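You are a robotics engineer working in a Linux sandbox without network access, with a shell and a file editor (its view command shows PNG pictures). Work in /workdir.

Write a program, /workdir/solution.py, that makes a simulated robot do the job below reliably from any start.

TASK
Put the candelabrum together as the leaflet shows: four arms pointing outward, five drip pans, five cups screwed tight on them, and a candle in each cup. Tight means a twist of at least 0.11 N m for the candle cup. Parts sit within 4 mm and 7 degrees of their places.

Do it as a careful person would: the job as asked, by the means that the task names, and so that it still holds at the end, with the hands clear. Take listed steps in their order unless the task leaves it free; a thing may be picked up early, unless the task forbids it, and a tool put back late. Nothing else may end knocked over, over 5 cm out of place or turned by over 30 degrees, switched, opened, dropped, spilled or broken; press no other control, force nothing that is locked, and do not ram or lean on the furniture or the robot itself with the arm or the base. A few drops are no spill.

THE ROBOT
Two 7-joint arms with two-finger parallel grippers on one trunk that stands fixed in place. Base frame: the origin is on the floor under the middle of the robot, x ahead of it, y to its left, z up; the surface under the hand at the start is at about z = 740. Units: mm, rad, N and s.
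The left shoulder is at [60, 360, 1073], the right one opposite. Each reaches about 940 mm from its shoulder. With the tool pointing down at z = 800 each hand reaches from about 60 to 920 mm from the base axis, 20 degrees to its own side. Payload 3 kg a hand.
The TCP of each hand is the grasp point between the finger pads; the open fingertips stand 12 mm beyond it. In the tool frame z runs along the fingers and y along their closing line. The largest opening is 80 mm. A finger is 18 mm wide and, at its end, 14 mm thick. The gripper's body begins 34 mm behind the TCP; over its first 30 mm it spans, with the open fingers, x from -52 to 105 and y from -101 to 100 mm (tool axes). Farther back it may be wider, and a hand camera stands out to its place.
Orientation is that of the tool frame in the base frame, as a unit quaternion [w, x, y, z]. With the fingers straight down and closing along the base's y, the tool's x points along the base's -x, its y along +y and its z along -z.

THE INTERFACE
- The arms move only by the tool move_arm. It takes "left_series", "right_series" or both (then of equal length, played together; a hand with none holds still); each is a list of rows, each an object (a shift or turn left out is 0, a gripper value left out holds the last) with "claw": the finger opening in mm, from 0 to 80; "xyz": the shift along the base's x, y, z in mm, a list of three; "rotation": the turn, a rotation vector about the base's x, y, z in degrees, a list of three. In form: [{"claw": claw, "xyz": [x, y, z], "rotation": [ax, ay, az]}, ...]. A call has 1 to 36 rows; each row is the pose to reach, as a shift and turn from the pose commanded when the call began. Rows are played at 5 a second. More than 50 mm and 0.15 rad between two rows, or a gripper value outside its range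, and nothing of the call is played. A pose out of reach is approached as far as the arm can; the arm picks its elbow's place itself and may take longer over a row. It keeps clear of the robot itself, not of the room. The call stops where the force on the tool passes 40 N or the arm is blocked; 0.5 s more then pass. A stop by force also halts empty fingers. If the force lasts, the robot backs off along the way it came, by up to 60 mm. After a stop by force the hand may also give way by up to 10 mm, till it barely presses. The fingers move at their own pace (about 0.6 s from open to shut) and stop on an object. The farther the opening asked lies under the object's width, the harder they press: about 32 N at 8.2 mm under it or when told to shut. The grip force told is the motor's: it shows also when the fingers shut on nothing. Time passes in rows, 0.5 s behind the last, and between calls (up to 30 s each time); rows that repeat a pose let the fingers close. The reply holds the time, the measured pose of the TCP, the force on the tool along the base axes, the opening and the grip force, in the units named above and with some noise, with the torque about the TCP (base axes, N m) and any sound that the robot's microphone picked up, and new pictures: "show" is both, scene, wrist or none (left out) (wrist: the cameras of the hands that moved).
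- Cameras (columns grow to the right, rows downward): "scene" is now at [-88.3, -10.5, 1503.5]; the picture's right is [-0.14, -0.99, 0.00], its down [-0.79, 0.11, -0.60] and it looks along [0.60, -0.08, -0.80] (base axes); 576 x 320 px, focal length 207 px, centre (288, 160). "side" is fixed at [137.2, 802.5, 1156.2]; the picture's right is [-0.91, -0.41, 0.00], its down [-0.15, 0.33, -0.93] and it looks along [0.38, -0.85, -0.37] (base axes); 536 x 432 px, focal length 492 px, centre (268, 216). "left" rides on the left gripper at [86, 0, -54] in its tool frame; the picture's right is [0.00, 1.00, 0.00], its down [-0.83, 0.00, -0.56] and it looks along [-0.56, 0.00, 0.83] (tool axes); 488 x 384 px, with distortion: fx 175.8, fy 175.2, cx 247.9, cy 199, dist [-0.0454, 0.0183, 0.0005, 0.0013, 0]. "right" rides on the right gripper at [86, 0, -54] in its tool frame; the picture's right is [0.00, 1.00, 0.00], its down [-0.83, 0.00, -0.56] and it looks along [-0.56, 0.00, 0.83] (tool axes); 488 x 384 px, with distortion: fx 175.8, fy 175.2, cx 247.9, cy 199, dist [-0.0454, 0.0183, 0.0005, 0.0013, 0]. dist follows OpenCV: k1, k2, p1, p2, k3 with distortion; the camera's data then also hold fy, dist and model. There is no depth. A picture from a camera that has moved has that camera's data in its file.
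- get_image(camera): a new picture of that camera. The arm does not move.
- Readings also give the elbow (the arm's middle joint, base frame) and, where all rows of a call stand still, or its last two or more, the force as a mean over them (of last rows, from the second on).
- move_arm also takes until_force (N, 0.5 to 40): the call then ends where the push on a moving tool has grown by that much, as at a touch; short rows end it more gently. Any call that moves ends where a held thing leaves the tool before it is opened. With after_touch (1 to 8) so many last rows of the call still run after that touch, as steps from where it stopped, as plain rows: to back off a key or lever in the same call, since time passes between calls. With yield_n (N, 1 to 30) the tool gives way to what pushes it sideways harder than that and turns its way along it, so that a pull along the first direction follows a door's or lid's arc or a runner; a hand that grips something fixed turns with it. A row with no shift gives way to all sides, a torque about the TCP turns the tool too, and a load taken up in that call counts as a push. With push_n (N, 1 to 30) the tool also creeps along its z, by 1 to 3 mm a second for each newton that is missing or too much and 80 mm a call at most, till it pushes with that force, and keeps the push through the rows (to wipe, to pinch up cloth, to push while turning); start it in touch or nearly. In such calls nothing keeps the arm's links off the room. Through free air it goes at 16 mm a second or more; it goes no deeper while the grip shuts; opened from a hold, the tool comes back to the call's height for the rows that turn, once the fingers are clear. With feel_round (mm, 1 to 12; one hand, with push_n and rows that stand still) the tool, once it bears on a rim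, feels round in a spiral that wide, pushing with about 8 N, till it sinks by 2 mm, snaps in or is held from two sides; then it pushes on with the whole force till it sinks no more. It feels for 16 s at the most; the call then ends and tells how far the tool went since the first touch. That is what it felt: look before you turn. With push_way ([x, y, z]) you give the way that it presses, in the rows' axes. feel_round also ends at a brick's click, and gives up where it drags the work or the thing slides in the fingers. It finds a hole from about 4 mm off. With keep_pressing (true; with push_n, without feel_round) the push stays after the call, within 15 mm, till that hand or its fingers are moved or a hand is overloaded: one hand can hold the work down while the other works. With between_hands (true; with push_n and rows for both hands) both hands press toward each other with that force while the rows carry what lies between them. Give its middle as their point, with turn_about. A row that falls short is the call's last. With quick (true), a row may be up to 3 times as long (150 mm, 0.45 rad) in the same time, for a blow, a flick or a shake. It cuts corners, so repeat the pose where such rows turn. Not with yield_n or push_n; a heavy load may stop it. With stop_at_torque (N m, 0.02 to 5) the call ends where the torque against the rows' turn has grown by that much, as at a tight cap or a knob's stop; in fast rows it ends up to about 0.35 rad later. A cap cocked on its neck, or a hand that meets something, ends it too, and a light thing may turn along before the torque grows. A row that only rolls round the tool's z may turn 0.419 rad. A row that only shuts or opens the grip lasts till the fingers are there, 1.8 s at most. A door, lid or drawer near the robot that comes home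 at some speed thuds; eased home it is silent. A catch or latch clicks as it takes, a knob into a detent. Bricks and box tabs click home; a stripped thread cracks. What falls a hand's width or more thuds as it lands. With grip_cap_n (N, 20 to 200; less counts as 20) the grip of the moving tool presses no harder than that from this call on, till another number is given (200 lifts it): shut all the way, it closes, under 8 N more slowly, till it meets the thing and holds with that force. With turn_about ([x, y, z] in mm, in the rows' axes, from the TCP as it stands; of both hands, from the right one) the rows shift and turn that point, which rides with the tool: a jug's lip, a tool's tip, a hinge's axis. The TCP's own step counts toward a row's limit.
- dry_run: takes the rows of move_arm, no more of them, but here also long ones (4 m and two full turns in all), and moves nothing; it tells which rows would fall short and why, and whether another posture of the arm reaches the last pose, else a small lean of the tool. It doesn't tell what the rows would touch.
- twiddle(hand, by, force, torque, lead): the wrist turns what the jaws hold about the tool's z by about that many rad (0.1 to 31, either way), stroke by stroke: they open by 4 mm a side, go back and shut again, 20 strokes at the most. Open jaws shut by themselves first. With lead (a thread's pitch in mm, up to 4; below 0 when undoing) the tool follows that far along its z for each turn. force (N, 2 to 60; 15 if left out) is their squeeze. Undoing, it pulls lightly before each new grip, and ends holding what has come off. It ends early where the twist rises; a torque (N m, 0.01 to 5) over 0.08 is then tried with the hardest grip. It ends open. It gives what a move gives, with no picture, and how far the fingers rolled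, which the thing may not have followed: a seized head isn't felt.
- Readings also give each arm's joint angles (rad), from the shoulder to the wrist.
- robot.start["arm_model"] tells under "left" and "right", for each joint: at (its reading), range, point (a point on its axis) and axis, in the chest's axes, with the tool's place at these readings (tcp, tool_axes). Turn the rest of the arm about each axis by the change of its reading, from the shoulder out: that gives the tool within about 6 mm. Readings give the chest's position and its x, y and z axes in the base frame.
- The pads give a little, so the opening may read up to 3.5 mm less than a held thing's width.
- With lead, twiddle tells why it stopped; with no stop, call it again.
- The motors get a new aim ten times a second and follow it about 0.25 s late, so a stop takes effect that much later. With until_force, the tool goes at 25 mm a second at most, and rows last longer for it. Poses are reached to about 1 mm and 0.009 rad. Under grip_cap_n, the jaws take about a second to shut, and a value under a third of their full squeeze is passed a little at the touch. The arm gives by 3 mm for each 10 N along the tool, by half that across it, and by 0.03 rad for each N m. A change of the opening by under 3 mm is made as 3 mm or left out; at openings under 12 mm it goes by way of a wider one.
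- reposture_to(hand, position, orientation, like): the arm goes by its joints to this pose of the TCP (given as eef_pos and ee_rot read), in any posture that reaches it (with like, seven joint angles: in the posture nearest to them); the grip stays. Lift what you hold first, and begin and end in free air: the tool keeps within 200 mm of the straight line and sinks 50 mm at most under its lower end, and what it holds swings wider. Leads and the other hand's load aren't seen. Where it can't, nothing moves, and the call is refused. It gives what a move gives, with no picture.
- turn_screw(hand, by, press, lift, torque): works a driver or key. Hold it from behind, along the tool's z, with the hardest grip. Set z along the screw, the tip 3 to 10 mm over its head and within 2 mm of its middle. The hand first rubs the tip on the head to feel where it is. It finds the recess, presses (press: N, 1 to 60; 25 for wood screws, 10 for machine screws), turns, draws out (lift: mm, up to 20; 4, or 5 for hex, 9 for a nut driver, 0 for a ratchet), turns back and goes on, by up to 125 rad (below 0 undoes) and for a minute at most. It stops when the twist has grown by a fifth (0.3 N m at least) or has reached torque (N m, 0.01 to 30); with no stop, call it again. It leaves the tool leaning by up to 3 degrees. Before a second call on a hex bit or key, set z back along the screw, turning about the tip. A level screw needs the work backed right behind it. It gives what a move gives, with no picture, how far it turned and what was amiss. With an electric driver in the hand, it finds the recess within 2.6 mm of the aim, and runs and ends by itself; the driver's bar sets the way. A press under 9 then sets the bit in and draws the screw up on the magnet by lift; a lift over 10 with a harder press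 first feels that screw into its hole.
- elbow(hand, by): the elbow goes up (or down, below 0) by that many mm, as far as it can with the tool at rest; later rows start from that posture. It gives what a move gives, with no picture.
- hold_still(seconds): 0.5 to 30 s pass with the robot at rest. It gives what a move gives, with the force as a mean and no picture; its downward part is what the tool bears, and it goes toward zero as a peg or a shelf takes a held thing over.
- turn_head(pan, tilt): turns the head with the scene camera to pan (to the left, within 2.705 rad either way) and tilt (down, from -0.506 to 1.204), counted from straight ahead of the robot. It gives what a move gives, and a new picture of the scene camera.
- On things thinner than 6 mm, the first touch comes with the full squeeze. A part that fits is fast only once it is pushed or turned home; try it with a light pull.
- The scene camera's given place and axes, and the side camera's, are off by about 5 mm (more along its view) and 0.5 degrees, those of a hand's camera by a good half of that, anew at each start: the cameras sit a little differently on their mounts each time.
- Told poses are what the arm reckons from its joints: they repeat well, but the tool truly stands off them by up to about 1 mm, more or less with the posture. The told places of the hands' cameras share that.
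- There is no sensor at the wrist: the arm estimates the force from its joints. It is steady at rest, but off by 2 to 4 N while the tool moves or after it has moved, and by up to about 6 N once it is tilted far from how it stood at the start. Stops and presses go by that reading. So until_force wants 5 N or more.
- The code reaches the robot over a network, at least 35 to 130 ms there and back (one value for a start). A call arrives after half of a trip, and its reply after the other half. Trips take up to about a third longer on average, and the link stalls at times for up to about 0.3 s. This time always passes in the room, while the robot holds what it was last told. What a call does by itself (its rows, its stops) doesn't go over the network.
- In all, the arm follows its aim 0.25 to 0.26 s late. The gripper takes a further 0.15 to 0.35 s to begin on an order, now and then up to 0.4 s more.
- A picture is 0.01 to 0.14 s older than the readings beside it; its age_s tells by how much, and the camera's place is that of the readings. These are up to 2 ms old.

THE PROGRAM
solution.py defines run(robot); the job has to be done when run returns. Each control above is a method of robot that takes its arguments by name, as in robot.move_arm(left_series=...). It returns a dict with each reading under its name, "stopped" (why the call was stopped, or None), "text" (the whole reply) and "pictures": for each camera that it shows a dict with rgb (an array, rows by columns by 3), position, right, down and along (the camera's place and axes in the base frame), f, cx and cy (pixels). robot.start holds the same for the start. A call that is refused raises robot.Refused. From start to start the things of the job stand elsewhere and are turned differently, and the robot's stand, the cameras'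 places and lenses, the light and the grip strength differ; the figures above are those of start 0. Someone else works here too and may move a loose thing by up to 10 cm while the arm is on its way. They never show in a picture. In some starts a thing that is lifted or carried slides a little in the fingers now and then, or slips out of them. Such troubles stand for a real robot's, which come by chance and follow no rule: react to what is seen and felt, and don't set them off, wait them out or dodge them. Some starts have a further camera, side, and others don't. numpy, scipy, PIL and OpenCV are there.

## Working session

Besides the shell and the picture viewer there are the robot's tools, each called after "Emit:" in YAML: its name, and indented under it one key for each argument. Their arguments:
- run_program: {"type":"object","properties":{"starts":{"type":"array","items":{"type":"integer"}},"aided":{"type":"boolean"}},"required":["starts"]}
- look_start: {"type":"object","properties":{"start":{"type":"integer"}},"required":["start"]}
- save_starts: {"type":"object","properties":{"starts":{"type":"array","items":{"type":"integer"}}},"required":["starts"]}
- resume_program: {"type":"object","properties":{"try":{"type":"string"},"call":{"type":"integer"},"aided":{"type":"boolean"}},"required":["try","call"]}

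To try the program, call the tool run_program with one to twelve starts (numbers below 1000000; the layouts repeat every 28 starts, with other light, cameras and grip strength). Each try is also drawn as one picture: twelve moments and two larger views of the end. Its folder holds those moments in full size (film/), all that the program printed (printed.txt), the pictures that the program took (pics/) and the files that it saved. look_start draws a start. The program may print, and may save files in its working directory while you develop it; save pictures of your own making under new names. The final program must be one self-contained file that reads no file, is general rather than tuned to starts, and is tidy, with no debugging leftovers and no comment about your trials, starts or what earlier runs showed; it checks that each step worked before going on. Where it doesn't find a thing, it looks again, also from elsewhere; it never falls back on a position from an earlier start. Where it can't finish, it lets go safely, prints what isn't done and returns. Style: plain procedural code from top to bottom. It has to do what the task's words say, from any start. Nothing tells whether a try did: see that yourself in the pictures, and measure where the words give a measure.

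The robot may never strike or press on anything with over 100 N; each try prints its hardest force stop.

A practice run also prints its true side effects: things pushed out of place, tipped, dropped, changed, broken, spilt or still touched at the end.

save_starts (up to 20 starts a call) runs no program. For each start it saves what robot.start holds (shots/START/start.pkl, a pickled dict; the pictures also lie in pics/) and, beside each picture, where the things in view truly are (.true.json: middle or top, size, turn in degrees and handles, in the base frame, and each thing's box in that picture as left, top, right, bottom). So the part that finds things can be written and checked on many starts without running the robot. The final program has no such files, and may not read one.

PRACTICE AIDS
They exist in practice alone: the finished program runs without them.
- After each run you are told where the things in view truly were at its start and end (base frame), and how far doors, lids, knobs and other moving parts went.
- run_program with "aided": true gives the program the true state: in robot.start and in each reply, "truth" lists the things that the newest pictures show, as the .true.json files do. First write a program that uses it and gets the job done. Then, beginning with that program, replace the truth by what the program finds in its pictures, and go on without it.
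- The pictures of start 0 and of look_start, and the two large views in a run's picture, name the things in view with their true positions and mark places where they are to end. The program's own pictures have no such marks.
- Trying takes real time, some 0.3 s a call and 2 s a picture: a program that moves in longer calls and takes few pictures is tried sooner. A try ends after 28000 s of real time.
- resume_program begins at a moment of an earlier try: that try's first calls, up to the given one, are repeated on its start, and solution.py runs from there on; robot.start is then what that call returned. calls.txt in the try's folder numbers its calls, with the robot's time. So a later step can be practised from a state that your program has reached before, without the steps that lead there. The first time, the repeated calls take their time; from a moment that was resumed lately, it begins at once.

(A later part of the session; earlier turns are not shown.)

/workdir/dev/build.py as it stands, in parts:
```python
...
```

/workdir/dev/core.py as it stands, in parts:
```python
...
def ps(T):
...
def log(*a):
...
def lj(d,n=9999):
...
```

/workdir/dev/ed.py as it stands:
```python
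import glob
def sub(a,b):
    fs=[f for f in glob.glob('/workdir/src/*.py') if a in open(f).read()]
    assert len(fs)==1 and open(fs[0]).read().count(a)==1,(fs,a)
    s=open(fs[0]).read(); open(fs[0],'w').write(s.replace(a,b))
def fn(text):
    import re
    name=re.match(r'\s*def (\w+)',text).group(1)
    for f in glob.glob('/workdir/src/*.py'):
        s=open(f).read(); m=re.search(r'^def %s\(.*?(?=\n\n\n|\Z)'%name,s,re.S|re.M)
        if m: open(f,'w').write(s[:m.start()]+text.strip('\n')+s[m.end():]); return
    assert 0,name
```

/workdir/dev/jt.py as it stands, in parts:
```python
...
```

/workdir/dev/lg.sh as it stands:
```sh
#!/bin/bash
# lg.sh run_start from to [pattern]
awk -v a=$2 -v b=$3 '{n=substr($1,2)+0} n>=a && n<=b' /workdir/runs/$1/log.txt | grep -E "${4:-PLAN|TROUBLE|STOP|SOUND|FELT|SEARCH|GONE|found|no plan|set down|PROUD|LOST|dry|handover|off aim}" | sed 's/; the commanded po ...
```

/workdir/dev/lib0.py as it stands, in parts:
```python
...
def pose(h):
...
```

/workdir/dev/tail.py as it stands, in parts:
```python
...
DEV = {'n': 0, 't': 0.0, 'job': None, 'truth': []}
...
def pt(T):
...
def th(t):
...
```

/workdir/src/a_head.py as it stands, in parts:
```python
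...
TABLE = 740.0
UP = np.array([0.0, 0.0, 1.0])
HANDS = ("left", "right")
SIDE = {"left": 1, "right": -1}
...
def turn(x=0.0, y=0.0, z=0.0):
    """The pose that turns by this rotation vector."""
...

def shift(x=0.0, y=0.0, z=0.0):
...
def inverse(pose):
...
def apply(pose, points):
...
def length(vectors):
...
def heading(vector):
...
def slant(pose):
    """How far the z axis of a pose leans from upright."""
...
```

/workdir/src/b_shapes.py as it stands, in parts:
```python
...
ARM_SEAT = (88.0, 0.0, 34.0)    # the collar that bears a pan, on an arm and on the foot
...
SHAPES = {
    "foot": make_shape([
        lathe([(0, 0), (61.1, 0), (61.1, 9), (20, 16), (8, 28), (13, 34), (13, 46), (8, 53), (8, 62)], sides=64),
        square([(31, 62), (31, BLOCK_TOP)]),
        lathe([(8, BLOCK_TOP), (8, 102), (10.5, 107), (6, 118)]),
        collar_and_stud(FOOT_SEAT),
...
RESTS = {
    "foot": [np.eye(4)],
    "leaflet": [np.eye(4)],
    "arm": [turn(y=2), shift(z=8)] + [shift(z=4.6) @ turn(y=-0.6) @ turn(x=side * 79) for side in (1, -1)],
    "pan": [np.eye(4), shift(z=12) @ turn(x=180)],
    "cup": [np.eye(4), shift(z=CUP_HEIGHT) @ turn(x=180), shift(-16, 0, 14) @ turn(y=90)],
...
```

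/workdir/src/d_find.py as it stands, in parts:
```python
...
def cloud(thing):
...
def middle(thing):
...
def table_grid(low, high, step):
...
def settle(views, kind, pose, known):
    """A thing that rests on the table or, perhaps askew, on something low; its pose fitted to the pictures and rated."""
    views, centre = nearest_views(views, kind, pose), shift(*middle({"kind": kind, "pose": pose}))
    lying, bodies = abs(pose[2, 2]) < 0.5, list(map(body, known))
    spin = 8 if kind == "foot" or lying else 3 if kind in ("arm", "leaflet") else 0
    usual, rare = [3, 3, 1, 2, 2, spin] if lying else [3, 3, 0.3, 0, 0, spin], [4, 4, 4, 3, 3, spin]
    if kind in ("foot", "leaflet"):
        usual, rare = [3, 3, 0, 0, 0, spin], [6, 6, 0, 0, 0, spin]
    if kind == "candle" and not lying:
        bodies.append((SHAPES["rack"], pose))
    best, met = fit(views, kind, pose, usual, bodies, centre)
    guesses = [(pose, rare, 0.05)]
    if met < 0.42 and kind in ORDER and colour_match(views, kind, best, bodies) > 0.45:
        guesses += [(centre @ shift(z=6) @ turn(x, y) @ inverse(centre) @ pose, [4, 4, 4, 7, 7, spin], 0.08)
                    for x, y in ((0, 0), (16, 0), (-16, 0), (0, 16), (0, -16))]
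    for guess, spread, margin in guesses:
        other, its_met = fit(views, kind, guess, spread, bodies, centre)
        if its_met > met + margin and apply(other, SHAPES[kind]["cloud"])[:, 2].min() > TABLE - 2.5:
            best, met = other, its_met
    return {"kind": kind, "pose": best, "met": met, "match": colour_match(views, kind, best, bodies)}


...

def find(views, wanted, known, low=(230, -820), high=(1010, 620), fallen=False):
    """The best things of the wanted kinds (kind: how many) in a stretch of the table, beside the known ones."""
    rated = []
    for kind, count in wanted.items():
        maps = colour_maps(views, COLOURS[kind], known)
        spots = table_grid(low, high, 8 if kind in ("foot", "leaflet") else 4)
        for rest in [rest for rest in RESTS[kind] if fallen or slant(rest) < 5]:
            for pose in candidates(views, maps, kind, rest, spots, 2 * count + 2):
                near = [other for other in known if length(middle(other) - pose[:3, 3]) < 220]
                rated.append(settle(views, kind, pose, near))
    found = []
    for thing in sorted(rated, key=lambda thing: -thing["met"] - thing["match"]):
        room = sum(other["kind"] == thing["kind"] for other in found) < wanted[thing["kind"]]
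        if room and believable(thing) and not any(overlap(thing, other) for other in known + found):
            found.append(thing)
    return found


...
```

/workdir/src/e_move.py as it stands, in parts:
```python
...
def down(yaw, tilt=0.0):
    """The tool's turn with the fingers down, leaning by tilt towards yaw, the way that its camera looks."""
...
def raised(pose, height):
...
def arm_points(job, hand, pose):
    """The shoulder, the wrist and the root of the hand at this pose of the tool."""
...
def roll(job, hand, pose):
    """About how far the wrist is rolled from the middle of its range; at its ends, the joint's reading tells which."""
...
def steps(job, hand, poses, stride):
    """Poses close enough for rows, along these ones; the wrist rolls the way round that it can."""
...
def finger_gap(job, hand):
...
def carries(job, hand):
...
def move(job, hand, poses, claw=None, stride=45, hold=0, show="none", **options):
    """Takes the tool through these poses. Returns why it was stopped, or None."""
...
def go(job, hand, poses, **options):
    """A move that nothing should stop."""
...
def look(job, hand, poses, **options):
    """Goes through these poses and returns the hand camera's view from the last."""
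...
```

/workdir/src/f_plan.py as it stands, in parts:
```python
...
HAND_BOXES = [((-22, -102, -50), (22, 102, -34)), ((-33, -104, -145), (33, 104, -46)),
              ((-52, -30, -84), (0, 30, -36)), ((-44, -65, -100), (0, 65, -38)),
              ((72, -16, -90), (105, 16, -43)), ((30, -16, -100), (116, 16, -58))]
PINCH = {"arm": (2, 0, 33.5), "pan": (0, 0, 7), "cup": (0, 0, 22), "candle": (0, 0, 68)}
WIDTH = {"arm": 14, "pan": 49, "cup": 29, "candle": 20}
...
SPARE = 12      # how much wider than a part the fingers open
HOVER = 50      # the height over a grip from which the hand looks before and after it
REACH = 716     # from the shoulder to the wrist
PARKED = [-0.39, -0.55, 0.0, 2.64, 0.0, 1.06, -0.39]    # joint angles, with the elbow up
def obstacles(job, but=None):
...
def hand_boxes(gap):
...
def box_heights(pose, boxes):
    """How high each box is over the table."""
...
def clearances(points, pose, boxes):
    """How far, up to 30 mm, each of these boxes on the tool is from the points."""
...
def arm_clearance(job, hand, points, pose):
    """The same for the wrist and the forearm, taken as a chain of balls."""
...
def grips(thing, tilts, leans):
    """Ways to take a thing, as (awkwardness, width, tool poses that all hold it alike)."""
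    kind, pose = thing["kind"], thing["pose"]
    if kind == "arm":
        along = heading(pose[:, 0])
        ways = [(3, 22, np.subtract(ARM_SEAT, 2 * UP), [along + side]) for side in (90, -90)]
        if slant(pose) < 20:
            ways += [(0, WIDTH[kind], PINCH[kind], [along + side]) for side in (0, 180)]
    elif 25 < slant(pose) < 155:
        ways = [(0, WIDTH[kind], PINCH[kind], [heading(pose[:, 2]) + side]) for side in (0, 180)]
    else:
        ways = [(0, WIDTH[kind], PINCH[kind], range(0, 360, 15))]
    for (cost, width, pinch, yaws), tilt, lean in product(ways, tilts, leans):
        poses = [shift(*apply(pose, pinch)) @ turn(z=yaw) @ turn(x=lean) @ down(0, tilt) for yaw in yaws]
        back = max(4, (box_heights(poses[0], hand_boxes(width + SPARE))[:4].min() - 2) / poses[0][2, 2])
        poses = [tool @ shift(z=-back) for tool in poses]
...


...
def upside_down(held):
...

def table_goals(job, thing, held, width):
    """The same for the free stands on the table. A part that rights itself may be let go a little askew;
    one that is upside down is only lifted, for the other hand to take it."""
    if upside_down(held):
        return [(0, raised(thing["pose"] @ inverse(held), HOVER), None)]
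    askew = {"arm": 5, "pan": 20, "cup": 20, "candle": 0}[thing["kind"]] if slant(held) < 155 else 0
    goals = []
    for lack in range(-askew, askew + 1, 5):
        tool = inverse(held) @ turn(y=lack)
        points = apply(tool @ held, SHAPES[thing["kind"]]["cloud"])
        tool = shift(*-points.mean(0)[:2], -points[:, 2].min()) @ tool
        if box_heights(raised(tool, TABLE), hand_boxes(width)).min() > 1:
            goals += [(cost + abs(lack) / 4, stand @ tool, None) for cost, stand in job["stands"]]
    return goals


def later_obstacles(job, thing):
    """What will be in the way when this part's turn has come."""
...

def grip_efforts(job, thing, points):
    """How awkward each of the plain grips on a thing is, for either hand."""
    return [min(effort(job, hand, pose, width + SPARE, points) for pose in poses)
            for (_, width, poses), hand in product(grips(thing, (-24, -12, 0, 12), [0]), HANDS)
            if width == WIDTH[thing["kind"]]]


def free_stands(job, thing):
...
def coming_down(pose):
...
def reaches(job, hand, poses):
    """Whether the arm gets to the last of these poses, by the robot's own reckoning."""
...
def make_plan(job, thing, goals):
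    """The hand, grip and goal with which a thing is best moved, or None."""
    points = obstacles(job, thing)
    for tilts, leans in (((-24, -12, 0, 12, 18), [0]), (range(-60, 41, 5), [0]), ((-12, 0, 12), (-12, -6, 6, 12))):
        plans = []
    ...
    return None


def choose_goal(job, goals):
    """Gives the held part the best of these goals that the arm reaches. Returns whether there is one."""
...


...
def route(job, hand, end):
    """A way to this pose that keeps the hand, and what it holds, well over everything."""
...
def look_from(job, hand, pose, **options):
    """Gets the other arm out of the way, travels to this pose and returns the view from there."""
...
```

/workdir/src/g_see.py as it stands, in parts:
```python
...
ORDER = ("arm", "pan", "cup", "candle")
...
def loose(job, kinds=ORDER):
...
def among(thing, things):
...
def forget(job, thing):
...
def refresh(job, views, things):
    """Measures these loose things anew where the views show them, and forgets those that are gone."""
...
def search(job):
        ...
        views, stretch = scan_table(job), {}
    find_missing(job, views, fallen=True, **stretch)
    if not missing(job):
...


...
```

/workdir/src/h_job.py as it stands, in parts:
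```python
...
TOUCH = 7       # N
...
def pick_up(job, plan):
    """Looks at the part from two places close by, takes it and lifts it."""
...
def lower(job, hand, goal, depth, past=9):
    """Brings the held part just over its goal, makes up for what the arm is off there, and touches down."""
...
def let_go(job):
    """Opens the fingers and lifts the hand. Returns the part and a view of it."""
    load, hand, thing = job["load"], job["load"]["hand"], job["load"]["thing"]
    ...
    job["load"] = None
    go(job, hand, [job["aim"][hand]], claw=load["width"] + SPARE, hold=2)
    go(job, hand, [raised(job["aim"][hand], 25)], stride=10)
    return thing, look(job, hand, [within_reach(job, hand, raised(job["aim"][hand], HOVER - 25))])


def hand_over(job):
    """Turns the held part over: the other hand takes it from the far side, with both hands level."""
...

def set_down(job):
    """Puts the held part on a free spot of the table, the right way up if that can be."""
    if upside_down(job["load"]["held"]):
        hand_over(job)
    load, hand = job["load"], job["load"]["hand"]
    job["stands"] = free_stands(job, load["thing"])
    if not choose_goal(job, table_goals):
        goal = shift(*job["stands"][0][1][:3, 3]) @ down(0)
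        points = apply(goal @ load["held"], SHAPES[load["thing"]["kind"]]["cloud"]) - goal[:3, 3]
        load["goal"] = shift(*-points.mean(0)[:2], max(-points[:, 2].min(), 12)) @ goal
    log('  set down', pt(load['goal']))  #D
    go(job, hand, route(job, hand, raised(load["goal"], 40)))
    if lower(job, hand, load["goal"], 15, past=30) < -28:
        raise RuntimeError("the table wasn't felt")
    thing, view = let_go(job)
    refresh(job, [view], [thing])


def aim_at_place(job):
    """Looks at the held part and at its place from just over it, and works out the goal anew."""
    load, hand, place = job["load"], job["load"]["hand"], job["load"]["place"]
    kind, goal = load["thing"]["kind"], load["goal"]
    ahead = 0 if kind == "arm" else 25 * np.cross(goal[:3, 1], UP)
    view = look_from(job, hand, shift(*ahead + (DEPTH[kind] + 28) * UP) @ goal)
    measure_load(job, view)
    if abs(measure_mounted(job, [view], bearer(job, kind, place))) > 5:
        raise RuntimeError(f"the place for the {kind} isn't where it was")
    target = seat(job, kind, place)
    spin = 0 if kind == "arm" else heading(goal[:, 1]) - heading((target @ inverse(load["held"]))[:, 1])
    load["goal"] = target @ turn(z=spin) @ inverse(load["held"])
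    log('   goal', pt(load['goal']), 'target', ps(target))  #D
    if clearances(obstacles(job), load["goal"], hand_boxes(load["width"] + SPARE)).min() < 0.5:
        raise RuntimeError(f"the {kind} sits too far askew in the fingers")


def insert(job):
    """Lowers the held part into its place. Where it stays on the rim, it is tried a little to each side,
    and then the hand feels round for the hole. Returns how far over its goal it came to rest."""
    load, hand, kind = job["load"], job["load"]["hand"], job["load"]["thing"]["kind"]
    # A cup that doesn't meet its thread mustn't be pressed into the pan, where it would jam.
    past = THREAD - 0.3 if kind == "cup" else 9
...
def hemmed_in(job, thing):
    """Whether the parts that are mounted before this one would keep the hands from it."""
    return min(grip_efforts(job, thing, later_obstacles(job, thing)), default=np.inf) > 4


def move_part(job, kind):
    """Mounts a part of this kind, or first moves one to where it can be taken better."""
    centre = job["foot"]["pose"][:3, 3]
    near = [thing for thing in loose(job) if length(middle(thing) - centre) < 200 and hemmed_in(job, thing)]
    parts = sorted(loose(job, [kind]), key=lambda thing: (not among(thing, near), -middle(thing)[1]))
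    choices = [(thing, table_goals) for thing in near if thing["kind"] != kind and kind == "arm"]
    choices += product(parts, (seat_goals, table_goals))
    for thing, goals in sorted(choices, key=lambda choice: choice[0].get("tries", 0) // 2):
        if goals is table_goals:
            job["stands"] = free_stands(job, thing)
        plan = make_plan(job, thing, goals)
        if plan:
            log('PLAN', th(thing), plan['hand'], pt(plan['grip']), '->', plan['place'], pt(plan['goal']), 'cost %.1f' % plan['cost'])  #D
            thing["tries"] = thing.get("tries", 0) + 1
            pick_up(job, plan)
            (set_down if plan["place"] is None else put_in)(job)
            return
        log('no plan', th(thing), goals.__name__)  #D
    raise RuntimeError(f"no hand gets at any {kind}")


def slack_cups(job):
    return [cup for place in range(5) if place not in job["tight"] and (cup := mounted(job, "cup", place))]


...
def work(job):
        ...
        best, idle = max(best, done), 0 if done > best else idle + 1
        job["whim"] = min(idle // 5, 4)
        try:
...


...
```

View /workdir/view/b.png

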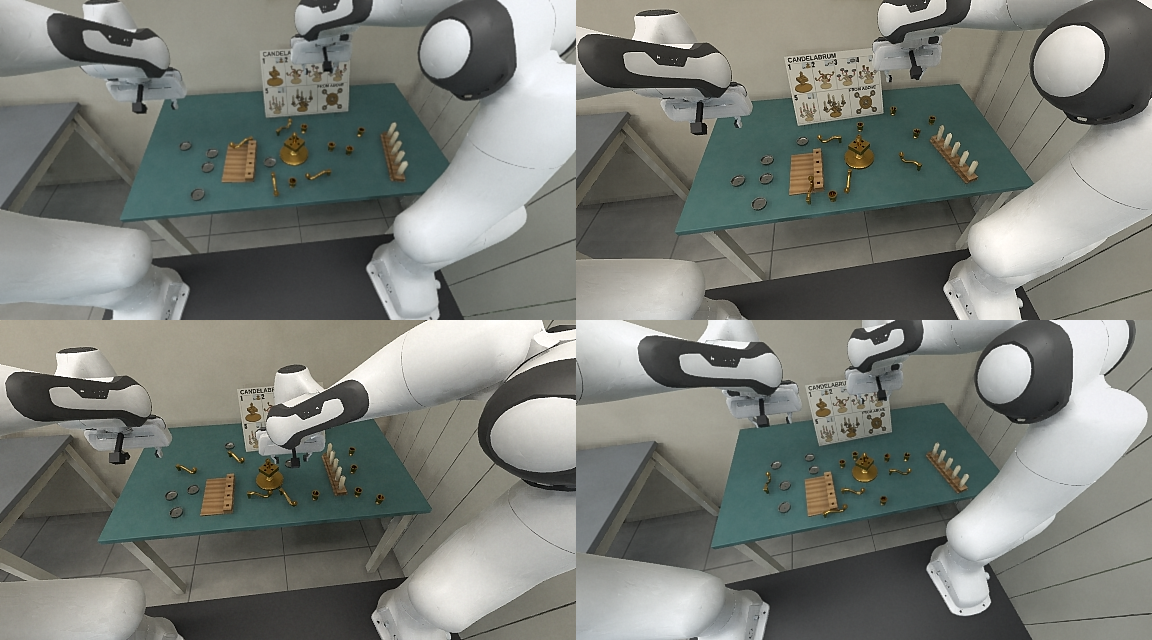

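```bash
cd /workdir && W=200 dev/lg.sh 018_start19 126 140 '.' | grep -v mounted; python3 dev/jt.py runs/018_start19 126 150 all | grep right | cut -c1-150; W=200 dev/lg.sh 018_start2 275 300 'PLAN|TROUBLE|OTHER|dry|held|lowered'; W=160 dev/lg.sh 018_start10 139 200 'PLAN|TROUBLE|dry|held|set down|refresh arm|lowered' | head -12; grep -c dry runs/018_start*/log.txt | cut -d: -f2 | tr '\n' ' '
```

```text
[126 407] PLAN arm(423.4 -223.8 740.1 yaw 99.3 sl 2.0) m0.47 c0.82 right (408.1 -136.1 772.9 yaw 9 tilt 12 lean 0) -> None (666.8 29.2 775.9 yaw 90 tilt 12 lean 2) cost 11.7
[129 427] refresh arm(420.8 -224.8 739.7 yaw 97.5 sl 2.0) m0.48 c0.94 by [-2.64 -0.91 -0.35] ERR [ 0.6 -0.4 0.1]
[129 427] refresh cup(553.6 -263.4 740.4 yaw 0.0 sl 0.0) m0.57 c0.82 by [-1.12 0.29 -0.38] 
[129 427] refresh cup(388.5 -74.6 740.0 yaw 0.0 sl 0.0) m0.73 c0.94 by [0.22 0.14 0.18] ERR [0.5 0.4 0. ]
[134 435] held arm gap 21.1 met 0.56 by [-0.21 -0.02 -0.53] [-0. 0.3 -0.16] ERR [ 0.2 -0.2 0.7]
[135 435] set down (686.3 -3.4 775.4 yaw 150 tilt 12 lean 2)
[137 447] off aim right [ -7.74 -4.83 113.86] [-0.02 0.09 -3.99] (686.3 -3.4 815.4 yaw -30.8 sl 167.6)
[137 447] TROUBLE the hand fell short of its aim
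[138 448] off aim right [ 1. -2.1 -23.1] [ 0.08 0.1 -0.59] (678.6 -8.2 969.3 yaw -34.8 sl 167.5)
[139 448] set down (666.8 29.5 775.4 yaw 90 tilt 12 lean 2)
128 right [397. -67. 848.] [ 1.37  0.17 -0.63  2.68 -0.13  0.15  0.72] [ 131. -253. 1373.]
129 right [ 408. -136.  824.] [ 1.12  0.19 -0.52  2.78 -0.06  0.01  0.52] [ 153. -260. 1370.]
134 right [ 408. -136.  835.] [ 1.26  0.15 -0.66  2.79 -0.08  0.05  0.57] [ 142. -267. 1375.]
146 right [667.  30. 822.] [ 2.82 -1.45 -1.83  1.45 -1.27  1.16 -0.51] [ 385. -386. 1090.]
149 right [501. -59. 939.] [-0.12  0.18  0.72  2.26 -0.18  0.75  1.48] [ 184. -320. 1372.]
150 right [ 533. -159.  940.] [-0.57  0.16  0.97  2.33 -0.19  0.73 -0.84] [ 177. -354. 1378.]
[280 848] PLAN cup(569.8 -246.4 740.1 yaw 0.0 sl 0.0) m0.62 c0.92 right (570.4 -247.0 766.0 yaw -45 tilt -12 lean 0) -> 3 (722.5 -177.3 862.2 yaw -30 tilt -12 lean -0) cost 6.7
[287 865] held cup gap 28.9 met 0.64 by [ 0.2 -0.12 -0.53] [ 0.03 -0.3 0.08] ERR [0.2 0.7 1. ]
[288 869] held cup gap 28.9 met 0.68 by [-0.05 0.04 -0.2 ] [ 0.12 -0. -0.03] ERR [-0.3 -0. 0.9]
[291 873] lowered [ 0.32 -0.63 -1.85] [0.9, -1.0, 2.1] False
[291 873] OTHER STUD -1.854723467719964
[292 875] TROUBLE the cup's stud can't be reached with this grip
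[299 897] lowered [0.1 0.19 1.05] [1.5, 0.7, -0.3] True
[141 393] PLAN arm(432.2 -340.9 744.2 yaw 14.9 sl 81.5) m0.52 c0.91 right (508.7 -286.6 755.6 yaw -75 tilt 12 lean 0) -> None (396.6 -325.8 774.7 yaw 91 tilt -6
[144 413] refresh arm(433.6 -341.3 745.4 yaw 15.7 sl 83.2) m0.51 c0.94 by [ 1.41 -0.34 1.23] ERR [0.6 1.1 0.8]
[149 420] held arm gap 21.1 met 0.73 by [-0.44 -0.03 -0.27] [ 0.2 -0.41 -0.17] ERR [0.2 1.6 1.1]
[149 420] set down (425.7 -81.8 763.3 yaw 0 tilt 0 lean 0)
[153 434] lowered [-0.31 0.46 -5.51] [0.7, -0.8, 0.1] True
[156 438] refresh arm(456.2 -170.0 744.6 yaw 88.7 sl 83.2) m0.57 c0.96 by [ 0.1 -1.18 5.83] ERR [-0.6 0.4 -0.4]
[158 438] PLAN arm(456.2 -170.0 744.6 yaw 88.7 sl 83.2) m0.57 c0.96 right (424.6 -81.5 756.2 yaw -1 tilt 18 lean 0) -> None (396.5 -325.9 775.2 yaw 92 tilt -60 
[160 444] refresh arm(456.2 -169.9 744.6 yaw 89.2 sl 83.6) m0.59 c0.94 by [-0.03 0.16 -0.05] ERR [-1. 0.3 -0.2]
[165 451] held arm gap 21.1 met 0.66 by [-0.68 -0.05 -0.67] [ 0.05 0.24 -0.32] ERR [-1. 1.1 0.3]
[166 451] set down (396.4 -326.2 775.2 yaw 92 tilt -60 lean -0)
[171 469] lowered [-0.13 1.01 -3.12] [0.6, 0.2, 0.3] True
[174 473] refresh arm(485.7 -326.7 740.4 yaw 179.5 sl 3.4) m0.61 c0.95 by [1.13 0.26 2.86] ERR [-0.3 0.8 0.3]
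0 0 0 0 0 0 0 0 0 0 0 0 
```

```bash
cd /workdir/dev && cp -r ../src ../src_v018 && cat > e4.py <<'E'
from ed import *
fn('''
def effort(job, hand, pose, gap, points, way_out=UP):
    """How awkward it is for a hand to come to this pose and to leave it again; infinite if it can't."""
    shoulder, wrist, root = arm_points(job, hand, pose)
    stretch, rolled, boxes = length(wrist - shoulder), abs(roll(job, hand, pose)), hand_boxes(gap)
    heights = box_heights(pose, boxes)
    if not (230 < stretch < REACH and rolled < 145 and root[0] > 220 and abs(root[1]) < 800
            and heights[:4].min() > 1 and heights[4:].min() > 3):
        return np.inf
    room = arm_clearance(job, hand, points, pose)
    points = points[length(points - pose[:3, 3]) < 240]
    for distance in (0, 20, 45, WAY_OUT):
        room = np.minimum(room, clearances(points, shift(*distance * way_out) @ pose, boxes))
        if room[:4].min() < 2 or room[4:].min() < 3.5:
            return np.inf
    posture = max(0, stretch - 640, 320 - stretch) / 20 + (rolled / 130) ** 4
    cramp = max(0, 320 - root[0]) + max(0, -100 - SIDE[hand] * root[1])
    return (posture + cramp / 80 + 5 / room[:4].min() + 10 / min(*room[4:], *heights[4:])
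            + 10 / max(clearances(job["wood"], pose, boxes).min(), 1.5))
''')
sub('''REACH = 716 ''','''WAY_OUT = 80    # how far the hand comes and goes in a straight line
REACH = 716 ''')
sub('''        along = heading(pose[:, 0])
        ways = [(3, 22, np.subtract(ARM_SEAT, 2 * UP), [along + side]) for side in (90, -90)]
        if slant(pose) < 20:
            ways += [(0, WIDTH[kind], PINCH[kind], [along + side]) for side in (0, 180)]
''','''        along, collar = heading(pose[:, 0]), np.subtract(ARM_SEAT, 2 * UP)
        ways = [(3, 22, collar, [along + np.copysign(90, pose[2, 1])])]
        if slant(pose) < 20:
            ways += [(3, 22, collar, [along - np.copysign(90, pose[2, 1])])]
            ways += [(0, WIDTH[kind], PINCH[kind], [along + side]) for side in (0, 180)]
''')
fn('''
def table_goals(job, thing, held, width):
    """The same for the free stands on the table. A part that rights itself may be let go a little askew."""
    askew, goals = 20 if thing["kind"] in ("pan", "cup") and slant(held) < 155 else 0, []
    for lack in range(-askew, askew + 1, 10):
        tools = [(cost, stand @ inverse(held) @ turn(y=lack)) for cost, stand in job["stands"]]
        lift = TABLE - cloud({**thing, "pose": tools[0][1] @ held})[:, 2].min()
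        drop = max(0, *np.repeat((1.5, 3.5), (4, len(HAND_BOXES))) - box_heights(tools[0][1], hand_boxes(width)) - lift)
        if drop < 4:
            goals += [(cost + abs(lack) / 4 + 3 * drop, raised(tool, lift + drop), None) for cost, tool in tools]
    return goals


def lifting_goals(job, thing, held, width):
    """The same for a part that is upside down: it is only lifted, for the other hand to take it."""
    return [(0, raised(thing["pose"] @ inverse(held), HOVER), None)] if upside_down(held) else []
''')
fn('''
def grip_efforts(job, thing, points):
    """How awkward each of the plain grips on a thing is, for either hand, the easiest first."""
    return sorted(min(effort(job, hand, pose, width + SPARE, points) for pose in poses)
                  for (_, width, poses), hand in product(grips(thing, range(-24, 25, 12), [0]), HANDS)
                  if width == WIDTH[thing["kind"]] or slant(thing["pose"]) > 20) or [np.inf]
''')
fn('''
def free_stands(job, thing, rest):
    """Poses on the table for a part that rests like this, with room round them: (awkwardness, pose)."""
    points, skin = later_obstacles(job, thing), cloud({**thing, "pose": rest})
    rest = shift(*-skin.mean(0)[:2], -skin[:, 2].min()) @ rest
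    taken = cKDTree(np.vstack([points, job["wood"], job["off table"]])[:, :2])
    spots = table_grid((330, -500), (820, 500), 15)
    farther = np.max([length((spots - job["shoulder"][hand])[:, :2]) for hand in HANDS], axis=0)
    lack = np.maximum(85 - taken.query(spots[:, :2])[0], 0) / 12 + np.clip(farther - 700, 0, 150) / 60
    stands = []
    for _ in range(6):
        best = lack.argmin()
        for yaw in range(0, 360, 30):
            part = {**thing, "pose": shift(*spots[best]) @ turn(z=yaw) @ rest}
            if thing["kind"] == "arm" or 25 < slant(rest) < 155 or yaw == 0:
                room = taken.query(cloud(part)[:, :2])[0].min()
                cost = lack[best] + np.minimum(grip_efforts(job, part, points)[:8], 12).mean() + 30 / (room + 1)
            stands.append((cost, part["pose"]))
        lack[length(spots - spots[best]) < 90] += 4
    return stands
''')
sub('''(((-24, -12, 0, 12, 18), [0]),''','''(((-24, -12, 0, 12, 18, 24), [0]),''')
sub('''def choose_goal(job''','''def makeshift_plan(job, thing):
    """For a part that no proper grip gets at: the best of many random ways to come along the fingers and
    pinch it anyhow, or else to nudge it aside with the outside of a finger. None if there is no such way."""
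    random, skin, points, all_points = job["random"], cloud(thing), obstacles(job, thing), obstacles(job)
    taken = cKDTree(np.vstack([points, job["off table"]]))
    pinches = apply(thing["pose"], SHAPES[thing["kind"]]["core"]) if thing["kind"] in ("arm", "candle") else [middle(thing)]
    plans = []
    for hand, offset in product(HANDS, random.uniform(-1, 1, 3000) * np.tile((0, 25, 90), 1000)):
        opening = min(80, WIDTH[thing["kind"]] + random.uniform(SPARE, 80))
        grip = shift(*random.choice(pinches)) @ down(*random.uniform((0, -55), (360, 25))) @ shift(y=-offset)
        grip = raised(grip, max(0, 3.5 - box_heights(grip, hand_boxes(opening)).min()))
        x, y, z = apply(inverse(grip), skin).T
        swept = y[(abs(x) < 9) & (z < 9)]
        cost = effort(job, hand, grip, opening, all_points, -grip[:3, 2]) if len(swept) > 15 else np.inf
        if cost == np.inf:
            continue
        cost += effort(job, hand, grip @ shift(z=-WAY_OUT), opening, all_points) / 2
        if abs(swept).max() < opening / 2:
            nudge = 0
            cost += np.ptp(swept) / 4 + length(middle(thing) - grip[:3, 3]) / 15 + abs(offset) / 10
        else:
            nudge = np.sign(offset) * (abs(swept).min() - opening / 2 + 15)
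            room = min(taken.query(skin + np.sign(offset) * way * grip[:3, 1])[0].min() for way in (15, 30))
            cost += 25 + 40 / (room + 1) + effort(job, hand, grip @ shift(y=nudge), opening, points, -grip[:3, 2])
        plans.append({"cost": cost, "hand": hand, "thing": thing, "grip": grip, "opening": opening, "nudge": nudge,
                      "held": shift(y=-swept.mean()) @ inverse(grip) @ thing["pose"]})
    plans = sorted((plan for plan in plans if plan["cost"] < np.inf), key=lambda plan: plan["cost"])
    return next((plan for plan in plans[:20] if reaches(job, plan["hand"], coming_down(plan["grip"]))), None)


def choose_goal(job''')
fn('''
def set_down(job):
    """Puts the held part on a free spot of the table: the right way up if that can be, else as it lay or hangs."""
    load, thing = job["load"], job["load"]["thing"]
    well_held = "nudge" not in load
    if well_held and upside_down(load["held"]):
        hand_over(job)
    for rest in [np.eye(4)] * well_held + [thing["pose"], down(0) @ load["held"]]:
        job["stands"] = free_stands(job, thing, rest)
        if choose_goal(job, table_goals):
            break
    else:
        raise RuntimeError(f"there is no place to put the {thing['kind']} down")
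    log('  set down', pt(load['goal']), 'slant %.0f' % slant(load['goal'] @ load['held']))  #D
    go(job, load["hand"], route(job, load["hand"], raised(load["goal"], 40)))
    if lower(job, load["hand"], load["goal"], 15, past=30) < -28:
        raise RuntimeError("the table wasn't felt")
    refresh(job, [let_go(job)], [thing])


def fetch(job, plan):
    """Gets a part out of a tight spot with a makeshift pinch or a nudge."""
    hand, thing, grip = plan["hand"], plan["thing"], plan["grip"]
    before = middle(thing)
    refresh(job, [look_from(job, hand, grip @ shift(z=-WAY_OUT), claw=plan["opening"])], [thing])
    if not among(thing, job["things"]) or length(middle(thing) - before) > 8:
        raise RuntimeError(f"the {thing['kind']} isn't where it was")
    move(job, hand, [grip], stride=5, until_force=TOUCH + 2)
    arrived = length((job["aim"][hand] - grip)[:3, 3]) < 6
    if arrived and plan["nudge"]:
        move(job, hand, [job["aim"][hand] @ shift(y=plan["nudge"])], stride=3, until_force=TOUCH + 2)
    elif arrived:
        move(job, hand, [job["aim"][hand]], claw=0, hold=2)
    forget(job, thing)
    go(job, hand, [job["aim"][hand] @ shift(z=-WAY_OUT)], stride=6)
    log('   fetched', arrived, finger_gap(job, hand))  #D
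    if 4 < finger_gap(job, hand) < plan["opening"] - 3:
        job["load"] = {**plan, "width": finger_gap(job, hand)}
        set_down(job)
    else:
        job["last seen"].append(before)
''')
sub('''Returns the part and a view of it."""''','''Returns a view of the part."""''')
sub('''    return thing, look(job, hand, [within_reach''','''    return look(job, hand, [within_reach''')
sub('''    thing, view = let_go(job)
    thing.update''','''    view = let_go(job)
    thing.update''')
sub('''claw=load["width"] + SPARE, hold=2)''','''claw=min(80, load["width"] + SPARE), hold=2)''')
sub('''    return min(grip_efforts(job, thing, later_obstacles(job, thing)), default=np.inf) > 4''','''    return grip_efforts(job, thing, later_obstacles(job, thing))[0] > 4''')
fn('''
def move_part(job, kind):
    """Mounts a part of this kind, or first moves one to where it can be taken better."""
    centre = job["foot"]["pose"][:3, 3]
    near = [thing for thing in loose(job) if length(middle(thing) - centre) < 200 and hemmed_in(job, thing)]
    parts = [thing for thing in near if thing["kind"] != kind]
    parts += sorted(loose(job, [kind]), key=lambda thing: (not fallen(thing), not among(thing, near), -middle(thing)[1]))
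    parts.sort(key=lambda thing: thing.get("tries", 0) // 3)
    for desperate, thing in product((False, True), parts):
        plan = not desperate and proper_plan(job, thing, thing["kind"] == kind)
        plan = plan or desperate != fallen(thing) and makeshift_plan(job, thing)
        if plan:
            break
        log('no plan', th(thing))  #D
    else:
        raise RuntimeError(f"no hand gets at any {kind}")
    log('PLAN', th(thing), plan['hand'], pt(plan['grip']), '->', *([plan['place'], pt(plan['goal'])] if 'goal' in plan else ['FETCH', round(plan['opening']), round(plan['nudge'])]), 'cost %.1f' % plan['cost'])  #D
    thing["tries"] = thing.get("tries", 0) + 1
    if "nudge" in plan:
        fetch(job, plan)
    else:
        pick_up(job, plan)
        (set_down if plan["place"] is None else put_in)(job)
''')
sub('''def move_part(job''','''def fallen(thing):
    return slant(thing["pose"]) > 20


def proper_plan(job, thing, due):
    """A plan that takes a part to its place if it is due, or else stands it upright on a free spot."""
    plan = due and make_plan(job, thing, seat_goals)
    if not plan:
        job["stands"] = free_stands(job, thing, np.eye(4))
        plan = make_plan(job, thing, lifting_goals if slant(thing["pose"]) > 145 else table_goals)
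    return plan


def move_part(job''')
sub('''job["whim"] = min(idle // 5, 4)''','''job["whim"] = min(idle // 7, 4)''')
sub('''    if met < 0.42 and kind in ORDER''','''    if kind == "arm" and met < 0.42 or kind == "candle" and lying:
        guesses.append((centre @ turn(z=180) @ inverse(centre) @ pose, [4, 4, 1, 2, 2, 8], 0.03))
    if met < 0.42 and kind in ORDER''')
sub('''def find(views, wanted, known, low=(230, -820), high=(1010, 620), fallen=False):''','''def find(views, wanted, known, low=(230, -820), high=(1010, 620), any_way_up=False):''')
sub('''if fallen or slant(rest) < 5''','''if any_way_up or slant(rest) < 5''')
sub('''fallen=True''','''any_way_up=True''')
E
python3 e4.py && cat > t3.py <<'E'
from core import *
import core; core.reaches=lambda *a:True
def go1(job,thing,tag=''):
    t=time.time(); p=proper_plan(job,thing,True); t1=time.time()-t
    if p: print(tag,ps(thing['pose']),'PROPER',p['hand'],pt(p['grip']),p['place'],pt(p['goal']),'%.1f'%p['cost'],'%.0fs'%t1); return p
    p=makeshift_plan(job,thing)
    print(tag,ps(thing['pose']),p and ('MAKESHIFT',p['hand'],pt(p['grip']),round(p['opening']),round(p['nudge']),'%.1f'%p['cost']),'%.0fs %.0fs'%(t1,time.time()-t-t1)); return p
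def load(d,n):
    job=lj('../runs/'+d,n); job['now']={'left_joint angles':[0]*7,'right_joint angles':[0]*7}; job['whim']=0; return job
if __name__=='__main__':
  for d,n,k in (('018_start19',300,'arm'),('018_start19',173,'arm'),('018_start10',480,'cup'),('018_start10',139,'arm')):
    job=load(d,n); thing=[t for t in loose(job,[k]) if fallen(t)][0]
    p=go1(job,thing,d)
    if p and 'nudge' in p and not p['nudge']:
        forget(job,thing); job['load']={**p,'width':20}; job['stands']=free_stands(job,thing,thing['pose'])
        print('   ',choose_goal(job,table_goals),pt(job['load']['goal'])); thing['pose']=job['load']['goal']@p['held']; job['things'].append(thing); job['load']=None
        go1(job,thing,'    then')
E
python3 t3.py
```

```text
018_start19 (748.6 -45.0 744.3 yaw -146.6 sl 84.3) ('MAKESHIFT', 'right', '(707.6 -37.0 756.5 yaw 28 tilt 7 lean 0)', 79, 0, '8.6') 3s 9s
    True (378.7 45.2 757.8 yaw 58 tilt 7 lean 0)
    then (417.0 59.4 745.6 yaw -116.6 sl 84.3) PROPER left (347.0 -3.8 756.6 yaw -27 tilt 24 lean 0) None (435.3 334.0 775.0 yaw -31 tilt -60 lean 0) 12.8 3s
018_start19 (639.3 81.2 744.9 yaw 107.5 sl 84.8) PROPER left (646.3 175.5 756.6 yaw -163 tilt 24 lean 0) None (456.8 331.5 775.8 yaw -1 tilt -61 lean 0) 13.2 2s
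018_start10 (509.5 -166.5 750.9 yaw 75.0 sl 81.1) None 7s 25s
018_start10 (432.2 -340.9 744.2 yaw 14.9 sl 81.5) PROPER right (508.5 -285.9 756.2 yaw -75 tilt 18 lean 0) None (396.6 -329.3 774.8 yaw 91 tilt -63 lean -0) 12.8 3s
```

```bash
cd /workdir/dev && cat > e5.py <<'E'
from ed import *
fn('''
def makeshift_plan(job, thing):
    """For a part that no proper grip gets at: the best of many random ways to come along the fingers and
    pinch it anyhow, or else to nudge it aside with the outside of a finger. None if there is no such way."""
    random, skin, others, points = job["random"], cloud(thing), obstacles(job, thing), obstacles(job)
    close = points[length(points - middle(thing)) < 130][::8]
    taken, plans = cKDTree(np.vstack([others, job["off table"]])), []
    for offset in random.uniform(-1, 1, 18000) * np.tile((0, 25, 90), 6000):
        opening = min(80, WIDTH[thing["kind"]] + random.uniform(SPARE, 100))
        grip = shift(*random.choice(skin)) @ down(*random.uniform((0, -60), (360, 25))) @ shift(0, -offset, -4)
        boxes = hand_boxes(opening)
        grip = raised(grip, max(0, 3.5 - box_heights(grip, boxes).min()))
        x, y, z = apply(inverse(grip), skin).T
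        swept = y[(abs(x) < 9) & (z < 10)]
        if len(plans) > 400 or len(swept) < 15 or clearances(close, grip, boxes).min() < 3:
            continue
        if abs(swept).max() < opening / 2:
            nudge = 0
            cost = np.ptp(swept) / 5 + abs(swept.mean()) / 8 + 40 * np.hypot(x.mean(), z.mean()) / np.ptp(skin, 0).max()
        else:
            nudge = np.copysign(abs(swept).min() - opening / 2 + 15, swept[0])
            room = min(taken.query(skin + np.sign(nudge) * way * grip[:3, 1])[0].min() for way in (15, 30))
            cost = 25 + 40 / (room + 1) - len(swept) / 20
        for hand in HANDS:
            strain = sum(effort(job, hand, pose, opening, near, -grip[:3, 2])
                         + effort(job, hand, pose @ shift(z=-WAY_OUT), opening, near)
                         for pose, near in ((grip, points), (grip @ shift(y=nudge), others)))
            if strain < np.inf:
                plans.append({"cost": cost + strain / 3, "hand": hand, "thing": thing, "grip": grip, "opening": opening,
                              "nudge": nudge, "held": shift(y=-swept.mean()) @ inverse(grip) @ thing["pose"]})
    plans.sort(key=lambda plan: plan["cost"])
    return next((plan for plan in plans[:20] if reaches(job, plan["hand"], coming_down(plan["grip"]))), None)
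''')
E
python3 e5.py && cat > t4.py <<'E'
from t3 import *
import copy
d,n,k,seed,cnt=sys.argv[1],int(sys.argv[2]),sys.argv[3],int(sys.argv[4]),int(sys.argv[5])
rng=np.random.default_rng(seed)
for i in range(cnt):
    job=load(d,n); thing=sorted(loose(job,[k]),key=fallen)[-1]
    tree=cKDTree(obstacles(job,thing))
    while i or not fallen(thing):
        r=rng.uniform(60,150); a=rng.uniform(0,360); rest=RESTS[k][-1] if rng.random()<0.7 else RESTS[k][rng.integers(2)]
        sk=apply(rest,SHAPES[k]['cloud']); rest=shift(*-sk.mean(0)[:2],-sk[:,2].min())@rest
        thing['pose']=job['foot']['pose']@turn(z=a)@shift(r)@turn(z=rng.uniform(0,360))@rest
        if tree.query(cloud(thing))[0].min()>2: break
    for j in range(4):
        rel=apply(inverse(job['foot']['pose']),middle(thing))
        p=proper_plan(job,thing,True) or makeshift_plan(job,thing)
        print('r%.0f a%.0f sl%.0f'%(length(rel[:2]),heading(rel),slant(thing['pose'])),'NONE' if not p else ('proper' if 'goal' in p else 'nudge' if p['nudge'] else 'pinch')+' %.0f'%p['cost'],end=' | ')
        if not p or not p.get('nudge'): break
        thing['pose']=shift(*np.sign(p['nudge'])*30*p['grip'][:3,1])@thing['pose']
    print(flush=True)
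E
export OMP_NUM_THREADS=1 OPENBLAS_NUM_THREADS=1; time (timeout 560 python3 t4.py 018_start10 480 cup 0 14 > /tmp/a.txt & timeout 560 python3 t4.py 018_start19 300 arm 1 14 > /tmp/b.txt; wait); cat /tmp/a.txt; echo; cat /tmp/b.txt
```

```text
r92 a168 sl81 nudge 25 | r103 a-176 sl81 nudge 29 | r116 a-161 sl81 nudge 25 | r130 a-174 sl81 nudge 22 | 
r120 a97 sl90 nudge 22 | r126 a83 sl90 nudge 25 | r108 a71 sl90 pinch 23 | 
r135 a-32 sl90 pinch 19 | 
r109 a-23 sl180 pinch 33 | 
r111 a107 sl90 pinch 14 | 
r94 a-1 sl0 nudge 34 | r108 a-16 sl0 NONE | 
r121 a-112 sl90 pinch 15 | 
r122 a-171 sl90 nudge 22 | r93 a-173 sl90 nudge 44 | r72 a172 sl90 pinch 27 | 
r137 a-24 sl90 pinch 15 | 
r87 a-145 sl90 pinch 20 | 
r143 a82 sl90 pinch 17 | 
r137 a-77 sl90 pinch 15 | 
r130 a83 sl90 nudge 25 | r114 a95 sl90 nudge 23 | r115 a80 sl90 nudge 27 | r134 a91 sl90 nudge 22 | 
r121 a72 sl0 pinch 18 | 

r163 a-27 sl84 pinch 9 | 
r98 a78 sl79 proper 17 | 
r120 a-168 sl79 pinch 13 | 
r151 a-173 sl79 pinch 13 | 
r118 a94 sl2 proper 6 | 
r104 a-87 sl79 pinch 15 | 
r119 a-75 sl79 pinch 15 | 
r107 a101 sl79 proper 17 | 
r124 a-62 sl79 pinch 10 | 
r115 a-72 sl0 pinch 15 | 
r111 a-36 sl79 pinch 12 | 
r118 a86 sl0 proper 9 | 
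r137 a21 sl2 proper 9 | 
r119 a139 sl2 proper 8 | 
real	7m26.848s
user	8m47.251s
sys	0m45.902s
```

```bash
cd /workdir/dev && cat > e6.py <<'E'
from ed import *
sub('''            nudge = np.copysign(abs(swept).min() - opening / 2 + 15, swept[0])
            room = min(taken.query(skin + np.sign(nudge) * way * grip[:3, 1])[0].min() for way in (15, 30))
            cost = 25 + 40 / (room + 1) - len(swept) / 20
''','''            push = np.copysign(random.uniform(20, 55), swept[0])
            nudge = push + np.copysign(abs(swept).min() - opening / 2 - 15, push)
            room = min(taken.query(skin + share * push * grip[:3, 1])[0].min() for share in (0.5, 1))
            crowd = [np.exp(-length((others - middle(thing) - way * grip[:3, 1])[:, :2]) / 30).sum() for way in (0, push)]
            cost = 15 + 40 * crowd[1] / crowd[0] + 30 / (room + 1) - len(swept) / 20
''')
E
python3 e6.py; cat > x_drop.py <<'E'
_move, _pick_up = move, pick_up
def pick_up(job, plan):
    if 'rng' not in DEV: DEV['rng'] = np.random.default_rng(int(1000 * abs(job['foot']['pose'][0, 3])))
    r = DEV['rng'].random()
    DEV['drop'] = 'lift' if r < 0.14 else 'carry' if r < 0.28 else None
    _pick_up(job, plan)
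def move(job, hand, poses, **o):
    if carries(job, hand) and DEV.get('drop'):
        start = job['aim'][hand]
        way = steps(job, hand, [start, *poses], min(o.get('stride', 45), 30))
        if DEV['drop'] == 'lift':
            DEV['drop'] = None; log('DROP lift', job['load']['thing']['kind'])
            _move(job, hand, [raised(start, 16)], stride=8)
            _move(job, hand, [job['aim'][hand]], claw=80, hold=4)
            _move(job, hand, [raised(start, 100)])
            _move(job, hand, [job['aim'][hand]], claw=0, hold=5)
        elif len(way) > 8 and length((way[-1] - start)[:2, 3]) > 60:
            DEV['drop'] = None
            i = DEV['rng'].integers(1, len(way) + 1)
            _move(job, hand, way[:i], stride=45)
            log('DROP carry', job['load']['thing']['kind'], pt(job['aim'][hand]))
            _move(job, hand, [job['aim'][hand]], claw=80, hold=4)
            _move(job, hand, [raised(job['aim'][hand], 40)])
            _move(job, hand, [job['aim'][hand]], claw=0, hold=5)
    return _move(job, hand, poses, **o)
E
export OMP_NUM_THREADS=1 OPENBLAS_NUM_THREADS=1; timeout 500 python3 t4.py 018_start10 480 cup 0 2; cd ..; python3 dev/build.py dev/x_drop.py
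```

```text
r92 a168 sl81 pinch 29 | 
r120 a97 sl90 pinch 28 | 
1657 lines
```

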